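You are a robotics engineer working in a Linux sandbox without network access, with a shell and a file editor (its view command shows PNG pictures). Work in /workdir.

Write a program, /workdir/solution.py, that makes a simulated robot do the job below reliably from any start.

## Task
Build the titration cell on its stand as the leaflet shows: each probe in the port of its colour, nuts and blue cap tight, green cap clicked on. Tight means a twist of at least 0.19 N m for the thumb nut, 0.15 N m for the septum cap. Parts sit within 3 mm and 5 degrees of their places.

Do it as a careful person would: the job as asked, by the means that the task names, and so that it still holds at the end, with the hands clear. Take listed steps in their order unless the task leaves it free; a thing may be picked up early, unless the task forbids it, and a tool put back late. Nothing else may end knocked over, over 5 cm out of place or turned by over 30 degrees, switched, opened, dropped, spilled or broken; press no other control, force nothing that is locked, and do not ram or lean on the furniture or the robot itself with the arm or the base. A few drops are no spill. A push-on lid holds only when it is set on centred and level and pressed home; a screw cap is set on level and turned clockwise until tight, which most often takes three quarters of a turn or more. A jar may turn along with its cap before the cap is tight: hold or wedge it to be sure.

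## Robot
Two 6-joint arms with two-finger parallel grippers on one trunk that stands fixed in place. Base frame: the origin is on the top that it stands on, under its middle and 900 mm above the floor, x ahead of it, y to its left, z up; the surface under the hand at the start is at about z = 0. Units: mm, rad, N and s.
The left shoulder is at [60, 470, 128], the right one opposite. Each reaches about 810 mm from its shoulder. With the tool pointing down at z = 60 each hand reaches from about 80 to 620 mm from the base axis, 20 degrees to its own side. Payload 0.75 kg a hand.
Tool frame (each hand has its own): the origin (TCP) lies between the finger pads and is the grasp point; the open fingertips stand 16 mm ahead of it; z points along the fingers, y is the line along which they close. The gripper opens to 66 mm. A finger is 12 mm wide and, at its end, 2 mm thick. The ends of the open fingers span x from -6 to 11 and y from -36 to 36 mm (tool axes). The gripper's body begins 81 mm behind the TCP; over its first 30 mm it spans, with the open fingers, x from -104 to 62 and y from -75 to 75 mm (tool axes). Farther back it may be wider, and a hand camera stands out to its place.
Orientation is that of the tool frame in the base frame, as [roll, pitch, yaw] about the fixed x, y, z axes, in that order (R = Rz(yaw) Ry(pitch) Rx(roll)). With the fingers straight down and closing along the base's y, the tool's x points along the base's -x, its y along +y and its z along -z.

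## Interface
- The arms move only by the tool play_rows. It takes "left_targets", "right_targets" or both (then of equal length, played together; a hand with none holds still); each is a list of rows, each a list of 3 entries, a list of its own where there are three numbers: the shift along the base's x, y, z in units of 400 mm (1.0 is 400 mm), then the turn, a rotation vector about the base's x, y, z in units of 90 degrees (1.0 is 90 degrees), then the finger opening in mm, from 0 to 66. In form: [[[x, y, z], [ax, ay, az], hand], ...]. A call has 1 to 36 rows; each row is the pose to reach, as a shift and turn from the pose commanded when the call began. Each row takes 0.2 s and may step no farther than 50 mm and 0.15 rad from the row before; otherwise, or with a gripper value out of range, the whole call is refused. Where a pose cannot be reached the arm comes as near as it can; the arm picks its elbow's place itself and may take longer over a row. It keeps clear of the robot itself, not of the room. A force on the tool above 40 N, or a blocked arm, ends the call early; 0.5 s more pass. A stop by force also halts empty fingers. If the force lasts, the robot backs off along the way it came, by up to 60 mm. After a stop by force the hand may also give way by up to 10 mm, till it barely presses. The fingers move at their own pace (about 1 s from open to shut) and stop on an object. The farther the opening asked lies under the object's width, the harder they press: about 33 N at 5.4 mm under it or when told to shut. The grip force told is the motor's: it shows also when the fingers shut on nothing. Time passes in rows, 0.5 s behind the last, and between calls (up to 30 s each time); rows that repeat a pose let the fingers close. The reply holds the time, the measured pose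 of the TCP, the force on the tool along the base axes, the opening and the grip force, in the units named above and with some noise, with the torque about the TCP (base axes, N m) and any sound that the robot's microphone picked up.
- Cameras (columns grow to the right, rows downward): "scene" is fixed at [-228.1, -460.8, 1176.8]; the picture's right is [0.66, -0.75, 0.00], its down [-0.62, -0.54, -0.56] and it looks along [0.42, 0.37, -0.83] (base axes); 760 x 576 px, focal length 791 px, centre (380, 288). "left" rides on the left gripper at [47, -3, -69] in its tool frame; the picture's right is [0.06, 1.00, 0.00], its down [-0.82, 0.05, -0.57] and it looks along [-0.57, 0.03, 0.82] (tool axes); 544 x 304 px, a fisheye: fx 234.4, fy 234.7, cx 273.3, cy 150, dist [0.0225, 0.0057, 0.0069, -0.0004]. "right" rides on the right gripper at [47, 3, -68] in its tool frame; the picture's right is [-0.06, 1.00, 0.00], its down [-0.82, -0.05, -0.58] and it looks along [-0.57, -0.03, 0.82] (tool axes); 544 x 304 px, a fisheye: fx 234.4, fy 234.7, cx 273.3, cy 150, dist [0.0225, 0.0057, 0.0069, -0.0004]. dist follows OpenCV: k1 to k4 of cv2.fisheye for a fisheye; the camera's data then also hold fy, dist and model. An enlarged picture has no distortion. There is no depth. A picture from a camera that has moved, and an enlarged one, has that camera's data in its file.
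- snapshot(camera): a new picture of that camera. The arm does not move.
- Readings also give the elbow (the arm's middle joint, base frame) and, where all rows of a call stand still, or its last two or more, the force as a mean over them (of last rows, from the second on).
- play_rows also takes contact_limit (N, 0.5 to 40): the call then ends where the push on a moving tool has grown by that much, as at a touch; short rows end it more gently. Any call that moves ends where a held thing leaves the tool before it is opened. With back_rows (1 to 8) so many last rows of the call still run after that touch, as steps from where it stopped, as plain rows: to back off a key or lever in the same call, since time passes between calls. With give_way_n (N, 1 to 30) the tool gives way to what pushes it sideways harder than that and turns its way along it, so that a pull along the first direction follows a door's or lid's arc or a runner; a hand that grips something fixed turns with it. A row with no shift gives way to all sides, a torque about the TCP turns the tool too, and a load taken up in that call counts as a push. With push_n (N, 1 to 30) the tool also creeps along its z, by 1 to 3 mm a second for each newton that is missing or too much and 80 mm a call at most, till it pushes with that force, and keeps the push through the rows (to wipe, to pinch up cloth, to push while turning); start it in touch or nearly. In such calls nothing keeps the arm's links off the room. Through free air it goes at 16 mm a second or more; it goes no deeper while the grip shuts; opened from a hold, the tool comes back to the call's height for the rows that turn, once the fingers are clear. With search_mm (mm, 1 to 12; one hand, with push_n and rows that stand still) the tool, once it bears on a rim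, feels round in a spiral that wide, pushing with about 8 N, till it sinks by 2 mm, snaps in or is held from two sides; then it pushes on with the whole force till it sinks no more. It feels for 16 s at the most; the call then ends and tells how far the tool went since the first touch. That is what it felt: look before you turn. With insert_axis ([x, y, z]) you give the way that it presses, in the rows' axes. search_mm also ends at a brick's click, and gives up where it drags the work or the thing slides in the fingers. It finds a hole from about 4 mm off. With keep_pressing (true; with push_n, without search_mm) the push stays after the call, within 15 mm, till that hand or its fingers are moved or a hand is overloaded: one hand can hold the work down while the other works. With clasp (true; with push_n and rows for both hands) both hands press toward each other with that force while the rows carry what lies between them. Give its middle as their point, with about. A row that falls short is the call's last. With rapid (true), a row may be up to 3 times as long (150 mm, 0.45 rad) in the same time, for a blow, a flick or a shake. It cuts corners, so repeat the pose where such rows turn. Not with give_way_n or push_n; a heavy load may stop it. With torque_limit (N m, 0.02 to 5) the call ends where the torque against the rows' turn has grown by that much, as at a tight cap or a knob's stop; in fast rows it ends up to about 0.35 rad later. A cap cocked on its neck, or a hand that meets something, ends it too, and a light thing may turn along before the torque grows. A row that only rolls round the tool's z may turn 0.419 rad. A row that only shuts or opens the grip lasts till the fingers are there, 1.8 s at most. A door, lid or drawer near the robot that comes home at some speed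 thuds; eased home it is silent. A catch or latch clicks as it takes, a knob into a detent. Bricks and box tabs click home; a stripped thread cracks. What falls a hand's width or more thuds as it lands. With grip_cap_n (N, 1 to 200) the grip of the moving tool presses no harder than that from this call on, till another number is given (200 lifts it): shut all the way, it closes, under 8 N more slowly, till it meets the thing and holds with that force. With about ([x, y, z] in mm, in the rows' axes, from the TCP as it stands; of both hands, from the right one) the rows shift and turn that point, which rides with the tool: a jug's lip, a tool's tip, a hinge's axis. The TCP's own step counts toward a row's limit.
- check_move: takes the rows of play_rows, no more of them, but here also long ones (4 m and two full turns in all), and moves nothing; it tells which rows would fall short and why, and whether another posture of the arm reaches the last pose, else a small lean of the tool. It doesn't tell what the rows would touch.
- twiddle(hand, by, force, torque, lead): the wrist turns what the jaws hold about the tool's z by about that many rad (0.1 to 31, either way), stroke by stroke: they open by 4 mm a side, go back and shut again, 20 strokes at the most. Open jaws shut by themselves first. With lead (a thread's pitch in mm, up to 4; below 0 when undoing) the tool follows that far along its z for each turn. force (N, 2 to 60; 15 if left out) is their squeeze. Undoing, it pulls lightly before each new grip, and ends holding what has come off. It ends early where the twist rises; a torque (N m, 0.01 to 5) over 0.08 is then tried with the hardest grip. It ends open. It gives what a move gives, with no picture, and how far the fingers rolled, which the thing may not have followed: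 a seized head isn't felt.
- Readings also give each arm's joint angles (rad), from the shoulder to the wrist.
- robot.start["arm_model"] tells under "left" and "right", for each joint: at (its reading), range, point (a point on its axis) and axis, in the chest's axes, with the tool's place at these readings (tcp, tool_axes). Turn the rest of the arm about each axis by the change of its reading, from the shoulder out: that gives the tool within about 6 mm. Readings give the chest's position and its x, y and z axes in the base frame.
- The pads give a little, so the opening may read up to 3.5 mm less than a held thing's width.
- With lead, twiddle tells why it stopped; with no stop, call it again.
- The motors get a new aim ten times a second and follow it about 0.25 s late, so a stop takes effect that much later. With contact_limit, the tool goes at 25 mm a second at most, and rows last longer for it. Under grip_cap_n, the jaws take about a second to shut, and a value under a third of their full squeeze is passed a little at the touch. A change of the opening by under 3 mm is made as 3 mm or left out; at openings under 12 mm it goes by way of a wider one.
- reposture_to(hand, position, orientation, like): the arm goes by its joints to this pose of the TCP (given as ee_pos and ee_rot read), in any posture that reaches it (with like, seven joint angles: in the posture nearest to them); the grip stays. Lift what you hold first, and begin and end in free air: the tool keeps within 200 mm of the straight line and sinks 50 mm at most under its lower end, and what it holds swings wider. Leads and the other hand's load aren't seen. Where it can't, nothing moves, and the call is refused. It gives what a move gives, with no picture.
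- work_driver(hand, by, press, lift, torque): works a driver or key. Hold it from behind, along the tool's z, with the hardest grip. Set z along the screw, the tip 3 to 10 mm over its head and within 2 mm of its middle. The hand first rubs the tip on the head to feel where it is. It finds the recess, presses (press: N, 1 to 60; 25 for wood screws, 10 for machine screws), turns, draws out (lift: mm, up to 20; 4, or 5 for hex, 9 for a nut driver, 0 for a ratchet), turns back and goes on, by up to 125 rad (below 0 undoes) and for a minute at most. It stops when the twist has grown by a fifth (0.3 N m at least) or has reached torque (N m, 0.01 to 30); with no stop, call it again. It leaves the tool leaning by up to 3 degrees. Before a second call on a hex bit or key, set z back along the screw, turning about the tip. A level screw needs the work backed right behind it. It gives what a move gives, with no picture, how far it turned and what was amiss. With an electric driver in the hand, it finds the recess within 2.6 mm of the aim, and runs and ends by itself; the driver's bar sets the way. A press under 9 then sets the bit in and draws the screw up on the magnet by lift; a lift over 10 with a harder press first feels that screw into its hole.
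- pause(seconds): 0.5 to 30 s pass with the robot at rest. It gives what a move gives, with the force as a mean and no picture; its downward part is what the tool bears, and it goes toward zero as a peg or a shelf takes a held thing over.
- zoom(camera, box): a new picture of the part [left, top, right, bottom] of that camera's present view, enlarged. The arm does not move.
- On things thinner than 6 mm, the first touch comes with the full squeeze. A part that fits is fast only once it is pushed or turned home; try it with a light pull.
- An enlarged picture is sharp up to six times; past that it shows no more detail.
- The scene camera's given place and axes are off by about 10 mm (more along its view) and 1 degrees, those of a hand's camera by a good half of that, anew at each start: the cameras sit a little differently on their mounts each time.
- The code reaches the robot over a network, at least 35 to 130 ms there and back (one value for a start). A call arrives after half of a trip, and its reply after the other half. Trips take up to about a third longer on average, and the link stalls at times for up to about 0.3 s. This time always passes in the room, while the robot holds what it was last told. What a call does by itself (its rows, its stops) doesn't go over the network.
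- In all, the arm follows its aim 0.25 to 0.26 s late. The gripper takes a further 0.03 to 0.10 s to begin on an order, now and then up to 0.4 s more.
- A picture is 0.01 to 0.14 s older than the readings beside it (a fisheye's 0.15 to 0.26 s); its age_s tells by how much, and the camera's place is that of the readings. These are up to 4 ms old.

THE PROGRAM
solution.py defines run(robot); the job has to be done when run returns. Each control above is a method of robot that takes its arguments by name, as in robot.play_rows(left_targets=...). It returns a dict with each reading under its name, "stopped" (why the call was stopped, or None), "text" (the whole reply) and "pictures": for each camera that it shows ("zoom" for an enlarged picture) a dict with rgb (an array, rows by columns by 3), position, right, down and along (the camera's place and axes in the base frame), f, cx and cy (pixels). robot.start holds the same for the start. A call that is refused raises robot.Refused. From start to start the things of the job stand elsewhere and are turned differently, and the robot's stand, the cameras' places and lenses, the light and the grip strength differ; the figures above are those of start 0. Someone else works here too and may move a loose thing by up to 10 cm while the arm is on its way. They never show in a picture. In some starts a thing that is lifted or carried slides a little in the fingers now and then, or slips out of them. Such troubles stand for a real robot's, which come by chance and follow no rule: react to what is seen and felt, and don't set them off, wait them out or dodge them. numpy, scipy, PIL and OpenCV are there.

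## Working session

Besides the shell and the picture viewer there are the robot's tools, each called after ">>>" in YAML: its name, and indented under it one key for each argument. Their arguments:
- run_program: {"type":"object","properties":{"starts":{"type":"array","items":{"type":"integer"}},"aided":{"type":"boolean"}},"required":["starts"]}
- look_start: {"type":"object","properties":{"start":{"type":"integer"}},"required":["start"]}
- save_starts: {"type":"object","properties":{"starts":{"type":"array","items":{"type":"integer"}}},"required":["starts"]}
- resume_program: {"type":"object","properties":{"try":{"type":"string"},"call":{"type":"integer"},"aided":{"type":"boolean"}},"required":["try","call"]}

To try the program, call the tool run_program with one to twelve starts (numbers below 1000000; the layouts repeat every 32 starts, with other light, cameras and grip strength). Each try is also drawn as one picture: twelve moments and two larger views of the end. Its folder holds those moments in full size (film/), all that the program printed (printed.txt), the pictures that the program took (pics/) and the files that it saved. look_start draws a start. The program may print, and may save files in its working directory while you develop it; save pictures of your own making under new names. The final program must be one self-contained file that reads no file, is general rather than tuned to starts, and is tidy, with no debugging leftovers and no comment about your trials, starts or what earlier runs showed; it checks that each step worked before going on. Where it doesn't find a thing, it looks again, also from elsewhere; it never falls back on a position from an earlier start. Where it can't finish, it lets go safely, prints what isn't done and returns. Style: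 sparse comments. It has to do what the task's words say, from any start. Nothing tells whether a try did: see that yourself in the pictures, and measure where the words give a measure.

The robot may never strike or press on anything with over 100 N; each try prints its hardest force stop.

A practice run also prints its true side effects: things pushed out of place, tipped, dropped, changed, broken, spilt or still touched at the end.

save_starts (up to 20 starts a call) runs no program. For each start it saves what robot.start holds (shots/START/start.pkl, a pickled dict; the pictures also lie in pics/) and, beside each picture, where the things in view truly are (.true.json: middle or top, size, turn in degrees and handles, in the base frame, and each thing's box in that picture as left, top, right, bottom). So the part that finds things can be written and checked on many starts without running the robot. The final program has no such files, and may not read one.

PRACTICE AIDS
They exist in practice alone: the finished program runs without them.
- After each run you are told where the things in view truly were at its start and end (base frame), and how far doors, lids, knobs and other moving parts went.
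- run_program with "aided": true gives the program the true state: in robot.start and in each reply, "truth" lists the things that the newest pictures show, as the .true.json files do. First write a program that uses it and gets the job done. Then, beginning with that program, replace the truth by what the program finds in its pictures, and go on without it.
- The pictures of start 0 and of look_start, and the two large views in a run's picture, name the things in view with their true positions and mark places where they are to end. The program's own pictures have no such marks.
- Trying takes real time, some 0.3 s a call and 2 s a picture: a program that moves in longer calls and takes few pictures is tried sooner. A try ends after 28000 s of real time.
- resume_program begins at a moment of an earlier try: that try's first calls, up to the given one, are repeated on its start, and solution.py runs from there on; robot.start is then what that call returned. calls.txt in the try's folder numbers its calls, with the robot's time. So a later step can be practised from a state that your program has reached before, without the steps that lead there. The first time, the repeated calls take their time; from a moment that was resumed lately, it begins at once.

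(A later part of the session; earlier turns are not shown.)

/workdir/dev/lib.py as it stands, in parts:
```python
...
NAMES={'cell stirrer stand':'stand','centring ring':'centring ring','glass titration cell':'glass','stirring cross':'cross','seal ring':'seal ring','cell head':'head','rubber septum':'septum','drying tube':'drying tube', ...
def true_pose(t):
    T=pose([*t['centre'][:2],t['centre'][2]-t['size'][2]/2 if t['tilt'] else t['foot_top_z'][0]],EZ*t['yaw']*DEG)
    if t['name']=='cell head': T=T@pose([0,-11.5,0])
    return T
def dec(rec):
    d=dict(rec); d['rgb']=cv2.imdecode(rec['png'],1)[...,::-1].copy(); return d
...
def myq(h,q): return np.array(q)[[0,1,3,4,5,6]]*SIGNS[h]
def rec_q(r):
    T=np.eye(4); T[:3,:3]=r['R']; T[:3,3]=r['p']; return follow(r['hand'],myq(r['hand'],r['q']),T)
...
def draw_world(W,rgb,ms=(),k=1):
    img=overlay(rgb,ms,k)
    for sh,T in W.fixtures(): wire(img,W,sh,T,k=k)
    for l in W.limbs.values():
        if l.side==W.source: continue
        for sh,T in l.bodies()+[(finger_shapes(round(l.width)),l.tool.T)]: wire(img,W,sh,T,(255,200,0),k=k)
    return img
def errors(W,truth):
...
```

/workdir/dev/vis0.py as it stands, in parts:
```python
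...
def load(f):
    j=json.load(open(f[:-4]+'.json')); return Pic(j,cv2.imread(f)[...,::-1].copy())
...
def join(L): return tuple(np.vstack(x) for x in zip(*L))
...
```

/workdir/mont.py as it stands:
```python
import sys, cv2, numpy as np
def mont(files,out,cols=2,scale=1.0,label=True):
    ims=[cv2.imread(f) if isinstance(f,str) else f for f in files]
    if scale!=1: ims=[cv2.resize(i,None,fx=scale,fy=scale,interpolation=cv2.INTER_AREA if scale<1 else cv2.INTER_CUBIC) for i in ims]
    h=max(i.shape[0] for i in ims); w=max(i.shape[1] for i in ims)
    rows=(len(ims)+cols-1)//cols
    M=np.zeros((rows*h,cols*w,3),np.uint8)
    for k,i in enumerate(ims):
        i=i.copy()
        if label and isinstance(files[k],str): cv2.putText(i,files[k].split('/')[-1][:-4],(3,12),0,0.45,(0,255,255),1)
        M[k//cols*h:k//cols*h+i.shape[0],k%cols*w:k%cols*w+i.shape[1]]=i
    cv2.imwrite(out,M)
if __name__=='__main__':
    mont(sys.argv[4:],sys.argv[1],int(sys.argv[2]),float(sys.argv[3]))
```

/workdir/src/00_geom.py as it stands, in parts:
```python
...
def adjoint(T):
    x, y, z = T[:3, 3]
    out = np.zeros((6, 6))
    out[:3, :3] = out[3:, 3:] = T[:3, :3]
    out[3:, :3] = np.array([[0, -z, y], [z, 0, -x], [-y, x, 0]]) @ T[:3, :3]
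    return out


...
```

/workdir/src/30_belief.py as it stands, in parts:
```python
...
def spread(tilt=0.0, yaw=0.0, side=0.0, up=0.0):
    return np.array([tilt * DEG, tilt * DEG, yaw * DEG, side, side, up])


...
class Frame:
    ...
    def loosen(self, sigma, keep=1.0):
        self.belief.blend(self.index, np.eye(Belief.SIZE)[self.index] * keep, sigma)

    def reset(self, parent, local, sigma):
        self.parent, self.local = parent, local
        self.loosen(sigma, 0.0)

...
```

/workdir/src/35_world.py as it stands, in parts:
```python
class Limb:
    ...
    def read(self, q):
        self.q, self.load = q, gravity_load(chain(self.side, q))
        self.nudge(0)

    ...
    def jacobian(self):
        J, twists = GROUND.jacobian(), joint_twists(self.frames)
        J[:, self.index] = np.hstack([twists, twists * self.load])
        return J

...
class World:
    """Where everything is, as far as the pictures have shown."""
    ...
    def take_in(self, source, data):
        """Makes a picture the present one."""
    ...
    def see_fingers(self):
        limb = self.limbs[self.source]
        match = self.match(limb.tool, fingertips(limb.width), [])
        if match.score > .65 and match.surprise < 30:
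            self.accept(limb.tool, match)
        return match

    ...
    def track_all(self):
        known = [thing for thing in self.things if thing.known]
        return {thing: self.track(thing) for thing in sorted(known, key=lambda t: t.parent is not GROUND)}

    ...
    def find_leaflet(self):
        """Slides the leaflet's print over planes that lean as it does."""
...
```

```bash
cd /workdir; cat src/35_world.py dev/lib.py dev/t2.py
```

```text
class Limb:
    """An arm's true pose: its readings, the offsets and sag of its joints, and what these leave over."""
    DOUBT = np.r_[np.array([1.3, 1.3, 1.3, 2, 2, 2]) * DEG, 0, .002, .004, .01, .01, 0]
    SLOP = spread(.25, .25, 1.2, 1.2)

    def __init__(self, belief, side):
        self.side, self.errors, self.width = side, np.zeros(12), 66.0
        belief.enrol(self, 12)
        belief.blend(self.index, np.zeros((12, Belief.SIZE)), self.DOUBT)
        self.read(np.zeros(6))
        self.tool = Frame(belief, self, sigma=self.SLOP)
        self.mount = Frame(belief, self.tool)
        self.last_look = None

    def read(self, q):
        self.q, self.load = q, gravity_load(chain(self.side, q))
        self.nudge(0)

    def nudge(self, change):
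        self.errors = self.errors + change
        self.frames = chain(self.side, self.q + self.errors[:6] + self.errors[6:] * self.load)
        self.T = self.frames[-1]

    def jacobian(self):
        J, twists = GROUND.jacobian(), joint_twists(self.frames)
        J[:, self.index] = np.hstack([twists, twists * self.load])
        return J

    def true_angles(self, q):
        return q + self.errors[:6] + self.errors[6:] * gravity_load(chain(self.side, q))

    def age(self):
        """What a picture told of the leftover error fades as the arm moves away."""
        if self.last_look is not None:
            moved = pose_miss(self.last_look, self.T)
            keep = np.exp(-(norm(moved[3:]) + 200 * norm(moved[:3]) + 1) / 600)
            self.tool.local = exp(log(self.tool.local) * keep)
            self.tool.loosen(self.SLOP * np.sqrt(1 - keep ** 2), keep)
        self.last_look = self.T

    def bodies(self):
        return [(UPPER_ARM, self.frames[1]), (FOREARM, self.frames[2]), (HAND, self.tool.T)]


class Thing(Frame):
    def __init__(self, belief, kind):
        super().__init__(belief)
        self.kind, self.shape, self.known, self.sightings = kind, SHAPES[kind], False, 0

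    @property
    def middle(self):
        return carry(self.T, self.shape.middle)


LEAFLET_LEAN = 30 * DEG
LEAFLET = Shape([Solid([(x, y, z) for x in (-206, 206)
                        for y, z in ((-4, 0), (145, 260), (152, 258), (185, 0))])])
# How dark the leaflet is printed, in squares of 17 mm.
LEAFLET_PRINT = np.array([list(row) for row in (
    "244544444443311111111110 233444344443322111221111 211243124422244113431232 "
    "111212343224413334314511 135423675225423555324521 256523444335424656424521 "
    "333323234423334455433321 322242114521254224642211 237411231212322253213411 "
    "136411452125732397225511 135311452356654676424521 322231221344455556522311 "
    "321251011521112234542111 113111015940011126874101 115210015851001017984000 "
    "013211025651000017774000 114431112321111123333111 ").split()], np.float32)
TABLE = np.array([(x, y, 0.0) for x in range(60, 900, 160) for y in range(-640, 641, 160)])

# Round stand-ins by which the large things are found before their turn is known.
BLOBS = {kind: Shape([drum(radius, 0, height, .1, colour)]) for kind, radius, height, colour in
         (("stand", 92, 30, BEIGE), ("rack", 130, 4, GREY), ("head", 60, 14, GREY))}
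NEEDED = {"stand": .55, "rack": .6, "head": .65, "glass": .62}


class World:
    """Where everything is, as far as the pictures have shown."""

    def __init__(self):
        self.belief = Belief()
        self.limbs = {side: Limb(self.belief, side) for side in SIDES}
        self.scene, self.camera = Frame(self.belief), Frame(self.belief)
        self.things = [Thing(self.belief, kind) for kind in SHAPES for _ in range(3 if kind == "nut" else 1)]
        self.leaflet, self.leaflet_score = None, .45
        self.balance, self.picture, self.source = {}, None, None

    def __getitem__(self, kind):
        return next(thing for thing in self.things if thing.kind == kind)

    def missing(self):
        return [thing for thing in self.things if not thing.known]

    def fixtures(self):
        out = [(MAST, np.eye(4))] + [(FOOT, pose(shoulder(side) * (1, 1, 0))) for side in SIDES]
        return out + ([] if self.leaflet is None else [(LEAFLET, self.leaflet)])

    def take_in(self, source, data):
        """Makes a picture the present one."""
        first = source not in self.balance
        if first:
            self.balance[source] = balance_of(data["rgb"])
        self.picture, self.source = Picture(data, self.balance[source]), source
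        stated = self.picture.stated
        if source == "scene":
            if first:
                self.scene.reset(GROUND, stated, np.r_[np.full(3, .7 * DEG), 8, 8, 13])
            self.camera.reset(self.scene, np.eye(4), np.r_[np.full(3, 1e-4), .1, .1, .5])
            return
        limb = self.limbs[source]
        if first:
            limb.stated_mount = inv(chain(source, limb.q)[-1]) @ stated
            limb.mount.reset(limb.tool, limb.stated_mount, np.r_[np.full(3, .4 * DEG), 3, 3, 8])
        limb.read(follow(source, limb.q, stated @ inv(limb.stated_mount)))
        limb.age()
        self.camera.reset(limb.mount, np.eye(4), np.r_[np.full(3, 3e-4), .05, .05, .05])

    def blockers(self, thing):
        out = [(shape, T, 8) for shape, T in self.fixtures()]
        for side, limb in self.limbs.items():
            own = side == self.source
            out += [(shape, T, 8) for shape, T in limb.bodies()[:1 if own else 3]]
            out.append((finger_shapes(round(limb.width)), limb.tool.T, .5 if own else 3))
        out += [(other.shape, other.T, -.5 if other.parent is thing or thing.parent is other else 1)
                for other in self.things if other.known and other is not thing]
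        back = inv(self.camera.T)
        return [(shape, back @ T, grow) for shape, T, grow in out]

    def match(self, frame, shape, blockers, doubt=0.0):
        T, J = self.belief.relate(self.camera, frame)
        return Match(self.picture, shape, T, J @ self.belief.P @ J.T + np.diag(np.ones(6) * doubt ** 2), blockers)

    def accept(self, frame, match):
        T, J = self.belief.relate(self.camera, frame)
        offset = log(inv(T) @ match.guess)
        self.belief.correct(J, match.info, (match.info + match.prior) @ match.twist + match.info @ offset)

    def see_fingers(self):
        limb = self.limbs[self.source]
        match = self.match(limb.tool, fingertips(limb.width), [])
        if match.score > .65 and match.surprise < 30:
            self.accept(limb.tool, match)
        return match

    def track(self, thing):
        """Looks for a known thing where it is believed to be; the match tells if it was seen."""
        match = self.match(thing, thing.shape, self.blockers(thing))
        vague = np.sqrt(np.diag(match.spread)[3:].sum()) > 15
        match.seen = match.score > (.62 if vague else .5) and match.surprise < 30 and match.shown > (.4 if vague else .15)
        if match.seen:
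            self.accept(thing, match)
            thing.sightings += 1
        return match

    def track_all(self):
        known = [thing for thing in self.things if thing.known]
        return {thing: self.track(thing) for thing in sorted(known, key=lambda t: t.parent is not GROUND)}

    def ground_at(self, thing, place):
        """Height at which a thing rests at a place, and the doubt of its pose there."""
        rack, size = self["rack"], thing.shape.corners[:, 0].max()
        if rack.known and thing is not rack:
            outside = (abs(carry(inv(rack.T), place)[:2]) - (125, 110)).max()
            if outside < -size - 10:
                return 4.0, spread(.3, 0, 0, .3)
            if outside < size + 10:
                return 2.0, spread(min(8, 110 / size), 0, 0, 2)
        return 0.0, spread(.15, 0, 0, .2)

    def scan(self, shape, cells, reach, step):
        """Poses on the table, within reach of the cells, at which the picture looks most like the shape."""
        picture, back, found = self.picture, inv(self.camera.T), []
        side = np.arange(-reach, reach + step / 2, step)
        shifts = np.stack(np.meshgrid(side, side, [0]), -1).reshape(-1, 3)
        for cell in cells:
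            middle = cell + EZ * shape.middle[2]
            slides = picture.pixel(carry(back, middle + shifts))
            if not picture.inside(slides).any() or carry(back, middle)[2] < 60:
                continue
            slides = (slides - picture.pixel(carry(back, middle))).astype(np.float32)
            for yaw in np.arange(0, shape.turn + 1e-3, 2 * step / shape.radius):
                T = back @ pose(cell, EZ * yaw)
                points, normals, colours = shape.outline(inv(T)[:3, 3], 24 + int(shape.radius / 4))
                uv, normals, scale = picture.project(T, points, normals)
                uv = uv.astype(np.float32)[:, None] + slides
                score = picture.support(uv, normals, colours, max(1, .6 * step * np.median(scale)))
                score = score.mean(0).reshape(len(side), -1)
                peaks = np.flatnonzero((score == cv2.dilate(score, np.ones((7, 7)))) & (score > .2))
                found += [(score.flat[i], cell + shifts[i], yaw) for i in peaks]
        return [entry[1:] for entry in sorted(found, key=lambda entry: -entry[0])[:200]]

    def is_free(self, thing, place):
        """Whether the thing could stand there without being inside another."""
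        points = place + np.vstack([circle(.6 * thing.shape.corners[:, 0].max(), 8, n=6), 8 * EZ])
        others = [(t.shape, t.T) for t in self.things if t.known and t is not thing] + self.fixtures()
        return not any(norm(carry(T, shape.middle) - place) < shape.radius + thing.shape.radius
                       and shape.distance(carry(inv(T), points)).min() < 0 for shape, T in others)

    def discover(self, thing, cells=TABLE):
        """Searches the present picture for a thing whose place is not known."""
        shape, blockers, back = thing.shape, self.blockers(thing), inv(self.camera.T)
        step, reach = np.clip(shape.radius / 6, 2.8, 7.5), 80
        probes = shape.points[thin(len(shape.points), 30)]

        def best(found, count):
            return list(islice(((place, yaw) for place, yaw in found if self.is_free(thing, place) and in_view(
                self.picture, back @ pose(place, EZ * yaw), probes, blockers).mean() > .4), count))

        if thing.kind in BLOBS:
            blob = BLOBS[thing.kind]
            cells = [place for place, _ in best(self.scan(blob, cells, reach, blob.radius / 5), 3)]
            reach = blob.radius / 2.5
        matches = []
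        for place, yaw in best(self.scan(shape, cells, reach, step), 6):
            height, doubt = self.ground_at(thing, place)
            T = pose(place + EZ * height, EZ * yaw)
            ray = inv(back @ T)[:3, 3] * .02
            wide = np.diag((doubt + spread(1, 5 * (shape.turn > 0), step * .7, 1)) ** 2)
            wide[3:, 3:] += np.outer(ray, ray)
            match = Match(self.picture, shape, back @ T, wide, blockers)
            matches.append((match.score * min(1, .5 + match.shown), match, T, doubt))
        self.debug = sorted(matches, key=lambda entry: -entry[0])
        score, match, T, doubt = max(matches, key=lambda entry: entry[0], default=(0,) * 4)
        if score < NEEDED.get(thing.kind, .72):
            return False
        thing.reset(GROUND, T, doubt + spread(0, 15 * (thing.shape.turn > 0), 80, 0))
        self.accept(thing, match)
        thing.known, thing.sightings = True, 1
        if thing.kind == "rack":
            for kind, slot in SLOTS.items():
                if not self[kind].known:
                    self[kind].reset(thing, pose(slot), spread(1, 0, 1, .3))
                    self[kind].known = True
        return True

    def discover_all(self):
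        for thing in self.missing():
            if thing.kind not in SLOTS:
                self.discover(thing)

    def find_leaflet(self):
        """Slides the leaflet's print over planes that lean as it does."""
        picture, back = self.picture, inv(self.camera.T)
        rows, columns = LEAFLET_PRINT.shape
        across, up = np.meshgrid(np.arange(-700, 700, 8.5), (rows - .5 - np.arange(rows)) * 17.4)
        for yaw, depth in product(np.radians([a + b for a in (-90, 90) for b in range(-24, 25, 3)]),
                                  range(-900, 900, 8)):
            T = rot(EZ * yaw) @ pose(EY * depth)
            if not 150 < T[0, 3] < 900 or inv(back @ T)[:3, 3] @ (0, -np.cos(LEAFLET_LEAN), .5) < 100:
                continue
            points = np.stack([across, up * np.sin(LEAFLET_LEAN), up * np.cos(LEAFLET_LEAN)], -1)
            uv = picture.pixel(carry(back @ T, points))
            dark = -picture.sample(uv, int(np.clip(np.log2(12 * picture.f / norm((back @ T)[:3, 3])), 0, 4))).sum(-1)
            dark = np.maximum(dark - np.percentile(dark, 30), 0) ** .5
            for half in (0, 1):
                score = cv2.matchTemplate(dark[:, half::2].copy(), LEAFLET_PRINT ** .5, cv2.TM_CCOEFF_NORMED)[0]
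                if score.max() > self.leaflet_score:
                    middle = across[0, half::2][score.argmax():][:columns].mean()
                    self.leaflet, self.leaflet_score = T @ pose(EX * middle), score.max()



import glob,pickle,sys,json,time,os
sys.path.insert(0,'/workdir')
from mont import mont
for _f in sorted(glob.glob('/workdir/src/[0-8]*.py')): exec(compile(open(_f).read(),_f,'exec'))
np.set_printoptions(suppress=True, precision=2, linewidth=170)
NAMES={'cell stirrer stand':'stand','centring ring':'centring ring','glass titration cell':'glass','stirring cross':'cross','seal ring':'seal ring','cell head':'head','rubber septum':'septum','drying tube':'drying tube','platinum electrode':'electrode','dosing tip':'dosing tip','drain tube':'drain tube','thumb nut':'nut','septum cap':'blue cap','vent cap':'green cap','probe holder':'rack'}
def true_pose(t):
    T=pose([*t['centre'][:2],t['centre'][2]-t['size'][2]/2 if t['tilt'] else t['foot_top_z'][0]],EZ*t['yaw']*DEG)
    if t['name']=='cell head': T=T@pose([0,-11.5,0])
    return T
def dec(rec):
    d=dict(rec); d['rgb']=cv2.imdecode(rec['png'],1)[...,::-1].copy(); return d
def overlay(rgb,ms,k=1,crop=None,size=360):
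    img=np.ascontiguousarray(rgb[...,::-1]); o=np.zeros(2)
    if crop is not None:
        uv=crop.picture.project(crop.T,crop.points,crop.normals)[0]; c=(uv.min(0)+uv.max(0))/2; h=np.ptp(uv,axis=0).max()*.62+4
        k=size/2/h; o=c-h
        img=cv2.warpAffine(img,np.array([[k,0,-k*o[0]],[0,k,-k*o[1]]]),(size,size),flags=cv2.INTER_CUBIC)
    elif k!=1: img=cv2.warpAffine(img,np.array([[k,0,0],[0,k,0.]]),(int(img.shape[1]*k),int(img.shape[0]*k)),flags=cv2.INTER_CUBIC)
    for m in ms:
        if m.count<12 or not hasattr(m,'fits') or len(m.fits)!=len(m.points): continue
        uv=m.picture.project(m.T,m.points,m.normals)[0]
        for u,f in zip((uv-o)*k,m.fits):
            if (abs(u)<5000).all(): cv2.circle(img,tuple(int(x) for x in np.round(u*16)),12,(0,255,0) if f>.5 else (255,0,255),-1,cv2.LINE_AA,4)
    return img
def myq(h,q): return np.array(q)[[0,1,3,4,5,6]]*SIGNS[h]
def rec_q(r):
    T=np.eye(4); T[:3,:3]=r['R']; T[:3,3]=r['p']; return follow(r['hand'],myq(r['hand'],r['q']),T)
def wire(img,W,shape,T,col=(0,255,255),k=1):
    back=inv(W.camera.T)@T
    for s in shape.solids:
        P=carry(back,s.corners)
        if P[:,2].min()<5: continue
        h=cv2.convexHull((W.picture.pixel(P)*k*16).clip(-1e6,1e6).astype(np.int32)); cv2.polylines(img,[h],True,col,1,cv2.LINE_AA,4)
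    return img
def draw_world(W,rgb,ms=(),k=1):
    img=overlay(rgb,ms,k)
    for sh,T in W.fixtures(): wire(img,W,sh,T,k=k)
    for l in W.limbs.values():
        if l.side==W.source: continue
        for sh,T in l.bodies()+[(finger_shapes(round(l.width)),l.tool.T)]: wire(img,W,sh,T,(255,200,0),k=k)
    return img
def errors(W,truth):
    out={}
    for t in W.things:
        c=[true_pose(u) for u in truth if NAMES[u['name']]==t.kind]
        if not c: continue
        if not t.known: out.setdefault(t.kind,[]).append(None); continue
        T=min(c,key=lambda T:norm(T[:3,3]-t.T[:3,3])); y=0
        if t.shape.turn: y=((yaw_of(t.T)-yaw_of(T)+t.shape.turn/2)%t.shape.turn-t.shape.turn/2)/DEG
        out.setdefault(t.kind,[]).append(np.r_[t.T[:3,3]-T[:3,3],y])
    return out
from lib import *
def survey(s,verbose=False):
    D=pickle.load(open(f'../runs/008_start{s}/log.pkl','rb')); W=World(); full=D['scene'][0]; truth=D['start']['truth']; ims=[]
    for h in SIDES: W.limbs[h].read(myq(h,full['q'][h]))
    t0=time.time(); txt=''
    def disc(tag):
        nonlocal txt
        for th in W.missing():
            if th.kind in SLOTS: continue
            ok=W.discover(th)
            if ok and (tag!='f' or W.debug[0][0]<.75) or (not ok and W.debug and W.debug[0][0]>.58): txt+=' %s:%s:%d%s'%(tag,th.kind[:4],100*W.debug[0][0],'' if ok else '!')
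    W.take_in('scene',dec(full)); W.find_leaflet(); disc('f'); W.track_all()
    for r in D['scene'][1:5]:
        W.take_in('scene',dec(r)); W.track_all(); disc('t')
    t1=time.time()
    for h in SIDES:
        for i,r in enumerate(D[h]):
            W.limbs[h].read(rec_q(r)); W.limbs[h].width=r['width']; d=dec(r); W.take_in(h,d); mf=W.see_fingers(); ms=W.track_all(); disc(h[0]+str(i))
            if verbose: print(h,i,'f%.2f'%mf.score,' '.join('%s%d/%d%s'%(t.kind[:4],m.score*100,m.surprise,'' if m.seen else '!') for t,m in ms.items() if m.count>=12))
            ims.append(draw_world(W,d['rgb'],[mf,*ms.values()]))
        W.limbs[h].read(myq(h,full['q'][h]))
    E=errors(W,truth); e=np.array([x for v in E.values() for x in v if x is not None])
    print(s,'t %.1f %.1f'%(t1-t0,time.time()-t1),txt,'MISS',[t.kind for t in W.missing()],'BAD',[k for k,v in E.items() for x in v if x is not None and (norm(x[:3]-np.median(e,0)[:3])>8 or abs(x[3])>3)],'mean',e.mean(0)[:2],'sd',e.std(0)[:3])
    if verbose:
        for h,l in W.limbs.items(): print(h,l.errors[:6]/DEG,l.errors[7:11]*1000,log(inv(l.stated_mount)@l.mount.local)*[57,57,57,1,1,1])
    return W,ims
if __name__=='__main__':
    for s in map(int,sys.argv[1:]): W,ims=survey(s,len(sys.argv)==2)
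    mont(ims,'../tmp/a.png',4,.8)
```

```bash
cd /workdir; cat dev/base0.py dev/e4.py mont.py; ls start0/pics shots | head -40; ls runs
```

```text
import numpy as np, pickle, time
from scipy.spatial.transform import Rotation as Rot
np.set_printoptions(suppress=True, precision=2, linewidth=160)
def rv(v): return Rot.from_rotvec(v).as_matrix()
def lg(R): return Rot.from_matrix(R).as_rotvec()
def Rz(a): return rv([0,0,a])
DOWN=np.diag([-1.,1,-1])
SH={'left':np.array([60,470,128.]),'right':np.array([60,-470,128.])}
def orient(hand,p,roll=0,tilt=0):
    az=np.arctan2(p[1]-SH[hand][1],p[0]-SH[hand][0])
    return Rz(az)@rv([0,-tilt,0])@Rz(roll)@DOWN
class Arm:
    def __init__(s,robot,hand):
        s.r=robot; s.h=hand; s.take(robot.start); s.cp=s.p.copy(); s.cR=s.R.copy(); s.w=66; s.log=[]
    def take(s,d):
        s.d=d; s.p=np.array(d[s.h+'_ee_pos']); s.R=Rot.from_euler('xyz',d[s.h+'_ee_rot']).as_matrix(); s.q=np.array(d[s.h+'_joint angles']); s.F=np.array(d[s.h+'_ft_force']); s.width=d[s.h+'_width']
    def rel(s,dp,dr=(0,0,0),w=None,step=45,hold=0,**kw):
        if w is not None: s.w=w
        dp=np.array(dp,float); dr=np.array(dr,float)
        n=max(1,int(np.ceil(max(np.linalg.norm(dp)/step,np.linalg.norm(dr)/0.14))))
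        rows=[[list(map(float,dp*i/n/400)),list(map(float,dr*i/n/(np.pi/2))),float(s.w)] for i in range(1,n+1)]
        rows+=[rows[-1]]*hold
        d=s.r.play_rows(**{s.h+'_targets':rows},**kw); s.take(d)
        s.cp=s.cp+dp; s.cR=rv(dr)@s.cR
        if d['stopped']: print('STOP',d['stopped']); s.cp=s.p.copy(); s.cR=s.R.copy()
        return d
    def go(s,p,R,w=None,**kw): return s.rel(np.array(p)-s.cp,lg(R@s.cR.T),w,**kw)
    def shot(s,box=None,tag=''):
        d=s.r.zoom(camera=s.h,box=box) if box is not None else s.r.snapshot(camera=s.h)
        pic=d['pictures']['zoom' if box is not None else s.h]
        import cv2
        rec={k:v for k,v in pic.items() if k!='rgb'}
        rec.update(png=cv2.imencode('.png',pic['rgb'][...,::-1])[1],hand=s.h,p=s.p,R=s.R,q=s.q,cp=s.cp,cR=s.cR,F=s.F,width=s.width,tag=tag,truth=d.get('truth'))
        s.log.append(rec); return pic
def things(robot):
    return {(t['name'],i):t for i,t in enumerate(robot.start['truth'])}
import cv2
def run(robot):
    L=Arm(robot,'left');R=Arm(robot,'right'); sc=robot.start['pictures']['scene']; log=[]
    Rc=np.array([sc['right'],sc['down'],sc['along']])
    def keep(pic,**kw):
        rec={k:v for k,v in pic.items() if k!='rgb'}; rec.update(png=cv2.imencode('.png',pic['rgb'][...,::-1])[1],**kw); log.append(rec)
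    def zoom(P,size,tag,**kw):
        c=Rc@(np.array(P)-sc['position']); u=c[:2]/c[2]*sc['f']+[sc['cx'],sc['cy']]; h=max(48,size/2/c[2]*sc['f'])
        box=[float(x) for x in (max(0,u[0]-h),max(0,u[1]-h),min(760,u[0]+h),min(576,u[1]+h))]
        try: keep(robot.zoom(camera='scene',box=box)['pictures']['zoom'],tag=tag,**kw)
        except robot.Refused as e: pass
    def at(a,r,az,z,tilt=0,roll=0):
        sg=1 if a.h=='left' else -1
        p=SH[a.h]+Rz(np.radians(az*sg))@[r,0,z-128]; a.go(p,orient(a.h,p,np.radians(roll),np.radians(tilt)),hold=1)
    for a in (L,R):
        p=a.cp.copy(); p[2]=315; a.go(p,a.cR); at(a,280,-20,315); at(a,260,60,315)
    keep(robot.snapshot(camera='scene')['pictures']['scene'],tag='full',q={a.h:a.q for a in (L,R)})
    for x in (0,380):
        for y in (0,288): keep(robot.zoom(camera='scene',box=[x,y,x+380,y+288])['pictures']['zoom'],tag='tile')
    for t in robot.start['truth']:
        zoom(t['centre'],max(t['size'])*1.3,t['name'],truth=t)
    for a in (L,R):
        for v in [(280,10,315,0,40),(450,-5,340,30,0),(320,-35,315,0,-70),(450,-40,340,30,0),(450,-72,340,25,0),(300,-70,315,0,70)]:
            at(a,*v); a.shot([100,0,444,150],'survey')
        at(a,280,-20,315); at(a,260,60,315)
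    pickle.dump(dict(scene=log,left=L.log,right=R.log,start={k:v for k,v in robot.start.items() if k!='pictures'},first={k:v for k,v in robot.start['pictures'].items()}),open('log.pkl','wb'))
import sys, cv2, numpy as np
def mont(files,out,cols=2,scale=1.0,label=True):
    ims=[cv2.imread(f) if isinstance(f,str) else f for f in files]
    if scale!=1: ims=[cv2.resize(i,None,fx=scale,fy=scale,interpolation=cv2.INTER_AREA if scale<1 else cv2.INTER_CUBIC) for i in ims]
    h=max(i.shape[0] for i in ims); w=max(i.shape[1] for i in ims)
    rows=(len(ims)+cols-1)//cols
    M=np.zeros((rows*h,cols*w,3),np.uint8)
    for k,i in enumerate(ims):
        i=i.copy()
        if label and isinstance(files[k],str): cv2.putText(i,files[k].split('/')[-1][:-4],(3,12),0,0.45,(0,255,255),1)
        M[k//cols*h:k//cols*h+i.shape[0],k%cols*w:k%cols*w+i.shape[1]]=i
    cv2.imwrite(out,M)
if __name__=='__main__':
    mont(sys.argv[4:],sys.argv[1],int(sys.argv[2]),float(sys.argv[3]))
shots:
0
1
10
11
12
13
14
15
16
17
18
19
2
3
4
5
6
7
8
9

start0/pics:
000_left.json
000_left.png
000_right.json
000_right.png
000_scene.json
000_scene.png
002_start0
003_start2
004_start2
005_start1
005_start10
005_start6
005_start7
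006_start14
006_start18
006_start5
006_start6
007_start10
007_start9
008_start0
008_start1
008_start10
008_start12
008_start15
008_start16
008_start17
008_start2
008_start3
008_start4
008_start7
008_start8
```

View /workdir/start0/pics/000_scene.png

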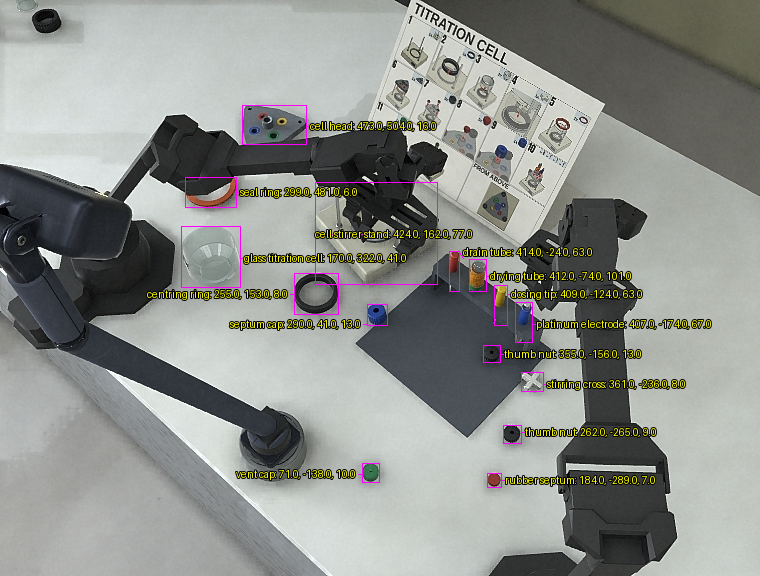

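```bash
cd /workdir/dev; python t2.py 0
```

```text
left 0 f0.99 head94/4 seal86/4
left 1 f0.98 stan87/7! head94/10
left 2 f0.98 stan65/24 rack94/22 seal88/16 cent100/42! glas36/2! blue95/4 gree100/2 nut87/4 nut91/4 cros52/4 drai99/1 dosi94/1 elec100/2 dryi70/1
left 3 f0.99 stan55/9 rack68/18 blue88/23 nut38/20! nut32/0! cros26/5! drai97/19 dosi61/9 elec89/10 dryi72/2
left 4 f0.87 stan56/20 rack25/3! cent30/4! blue23/5! gree100/18 sept98/26 nut98/3 nut95/5 cros14/3! drai60/0 elec87/3 dryi51/5
left 5 f0.96 stan67/18 rack95/13! head100/12! seal96/14 cent99/42! glas40/1!
right 0 f0.55 rack69/4! sept100/4 nut100/6 nut96/8
right 1 f0.99 nut100/7
right 2 f1.00 rack77/22 sept6/0! nut99/51! nut69/12 cros27/0! dosi59/24 elec79/8
right 3 f1.00 stan72/6 rack76/5 head92/6! blue97/11 nut100/20 nut100/7 drai83/13 dosi100/20 elec93/14 dryi63/3
right 4 f0.87 stan85/5 rack84/14 head75/8 seal99/4 cent92/7 glas57/0 blue96/6 nut23/1! drai100/23 dosi100/15 dryi77/3
right 5 f1.00 stan83/1! rack96/12 blue100/29 gree77/2 sept100/33! nut93/11 nut79/4 cros16/1! elec100/16
0 t 6.4 1.8  t:glas:62 l2:sept:95 MISS [] BAD ['cross'] mean [ 3.53 -6.58] sd [0.76 2.57 1.36]
left [ 0.68  0.8  -0.27 -1.45  0.97 -1.79] [-0.2  -0.58 -1.66 -3.82] [ 0.36  0.31  0.   -1.06 -0.53 -0.4 ]
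right [ 0.05 -0.8   1.28 -2.95 -0.67  2.1 ] [-0.78  2.15  3.79  3.36] [-0.05 -0.42  0.31 -1.27  4.32  9.93]
```

```bash
cd /workdir/dev; cat > t3.py <<'EOF'
from lib import *
def true_world(truth):
    W=World(); used=set()
    for u in truth:
        th=next(t for t in W.things if t.kind==NAMES[u['name']] and not t.known)
        th.reset(GROUND,true_pose(u),spread(.2 if not u['tilt'] else 8,.3*(th.shape.turn>0),.35,.3 if not u['tilt'] else 2)); th.known=True
    return W
def run(s,verbose):
    D=pickle.load(open(f'../runs/008_start{s}/log.pkl','rb')); full=D['scene'][0]
    truth=[r['truth'] for r in D['scene'][5:]]
    W=true_world(D['start']['truth']); ims=[]; out=[]
    for h in SIDES: W.limbs[h].read(myq(h,full['q'][h]))
    W.take_in('scene',dec(full)); W.find_leaflet()
    for h in SIDES:
        for rep in range(2):
          for i,r in enumerate(D[h]):
            L=W.limbs[h]; L.read(rec_q(r)); L.width=r['width']; d=dec(r); W.take_in(h,d)
            if rep: W.camera.loosen(np.r_[np.full(3,.01),3,3,3])
            mf=W.see_fingers() if not rep else None; ms=W.track_all()
            sg=np.sqrt(np.diag(W.camera.jacobian()@W.belief.P@W.camera.jacobian().T))
            if rep:
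                J=adjoint(inv(W.camera.T))@W.camera.jacobian(); C=J@W.belief.P@J.T
                out.append(dict(h=h,q=L.q.copy(),T=W.camera.T.copy(),C=C,mount=L.stated_mount,n=sum(m.seen for m in ms.values())))
                if verbose: print(h,i,' '.join('%s%d/%d%s'%(t.kind[:4],m.score*100,m.surprise,'' if m.seen else '!') for t,m in ms.items() if m.count>=12))
                ims.append(draw_world(W,d['rgb'],[*ms.values()]))
        W.limbs[h].read(myq(h,full['q'][h]))
    if verbose:
        for h,l in W.limbs.items(): print(h,l.errors[:6]/DEG,l.errors[7:11]*1000,log(inv(l.stated_mount)@l.mount.local)*[57,57,57,1,1,1])
    return out,ims
if __name__=='__main__':
    for s in map(int,sys.argv[1:]): out,ims=run(s,True)
    mont(ims,'../tmp/a.png',4,.8)
EOF
python t3.py 0
```

```text
left 0 head94/1 seal91/0
left 1 stan93/0! head94/1
left 2 stan62/0 seal91/0 cent100/0 glas28/0! blue100/1 gree100/1 sept96/0 nut90/1 nut94/0 cros42/1! drai99/0 dosi95/0 elec100/0 dryi70/0
left 3 stan68/1 blue97/1 nut93/1 nut92/2 cros82/0 drai98/1 dosi100/0 elec86/0 dryi74/0
left 4 stan69/1 cent87/2 blue98/2 gree100/0 sept99/1 nut99/0 nut99/0 cros61/0 drai100/3 elec89/0 dryi76/0
left 5 stan83/1 seal96/0 cent100/0 glas49/1!
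right 0 sept97/0 nut100/0 nut96/3
right 1 nut100/0
right 2 sept100/1 nut99/0 nut68/3 cros78/2 dosi100/1 elec98/2
right 3 stan76/0 blue100/0 nut100/0 nut100/0 drai100/0 dosi100/1 elec89/0 dryi74/0
right 4 stan86/0 head77/0 seal97/0 cent99/1 glas55/1 blue100/4 nut65/0 drai100/0 dosi100/0 dryi78/0
right 5 stan83/0! blue100/0 gree76/0 sept100/0 nut96/2 nut88/0 cros71/2 dosi100/0 elec100/0
left [ 1.28  0.66 -0.4  -1.56  1.75 -1.14] [-0.88 -0.29 -1.35  4.25] [ 0.36  0.2  -0.   -0.86 -0.53 -0.38]
right [ 0.61  0.89 -0.51 -2.6   0.87  2.48] [-1.25 -0.59  4.56  0.83] [-0.09 -0.6   0.29 -0.98  4.29  9.92]
```

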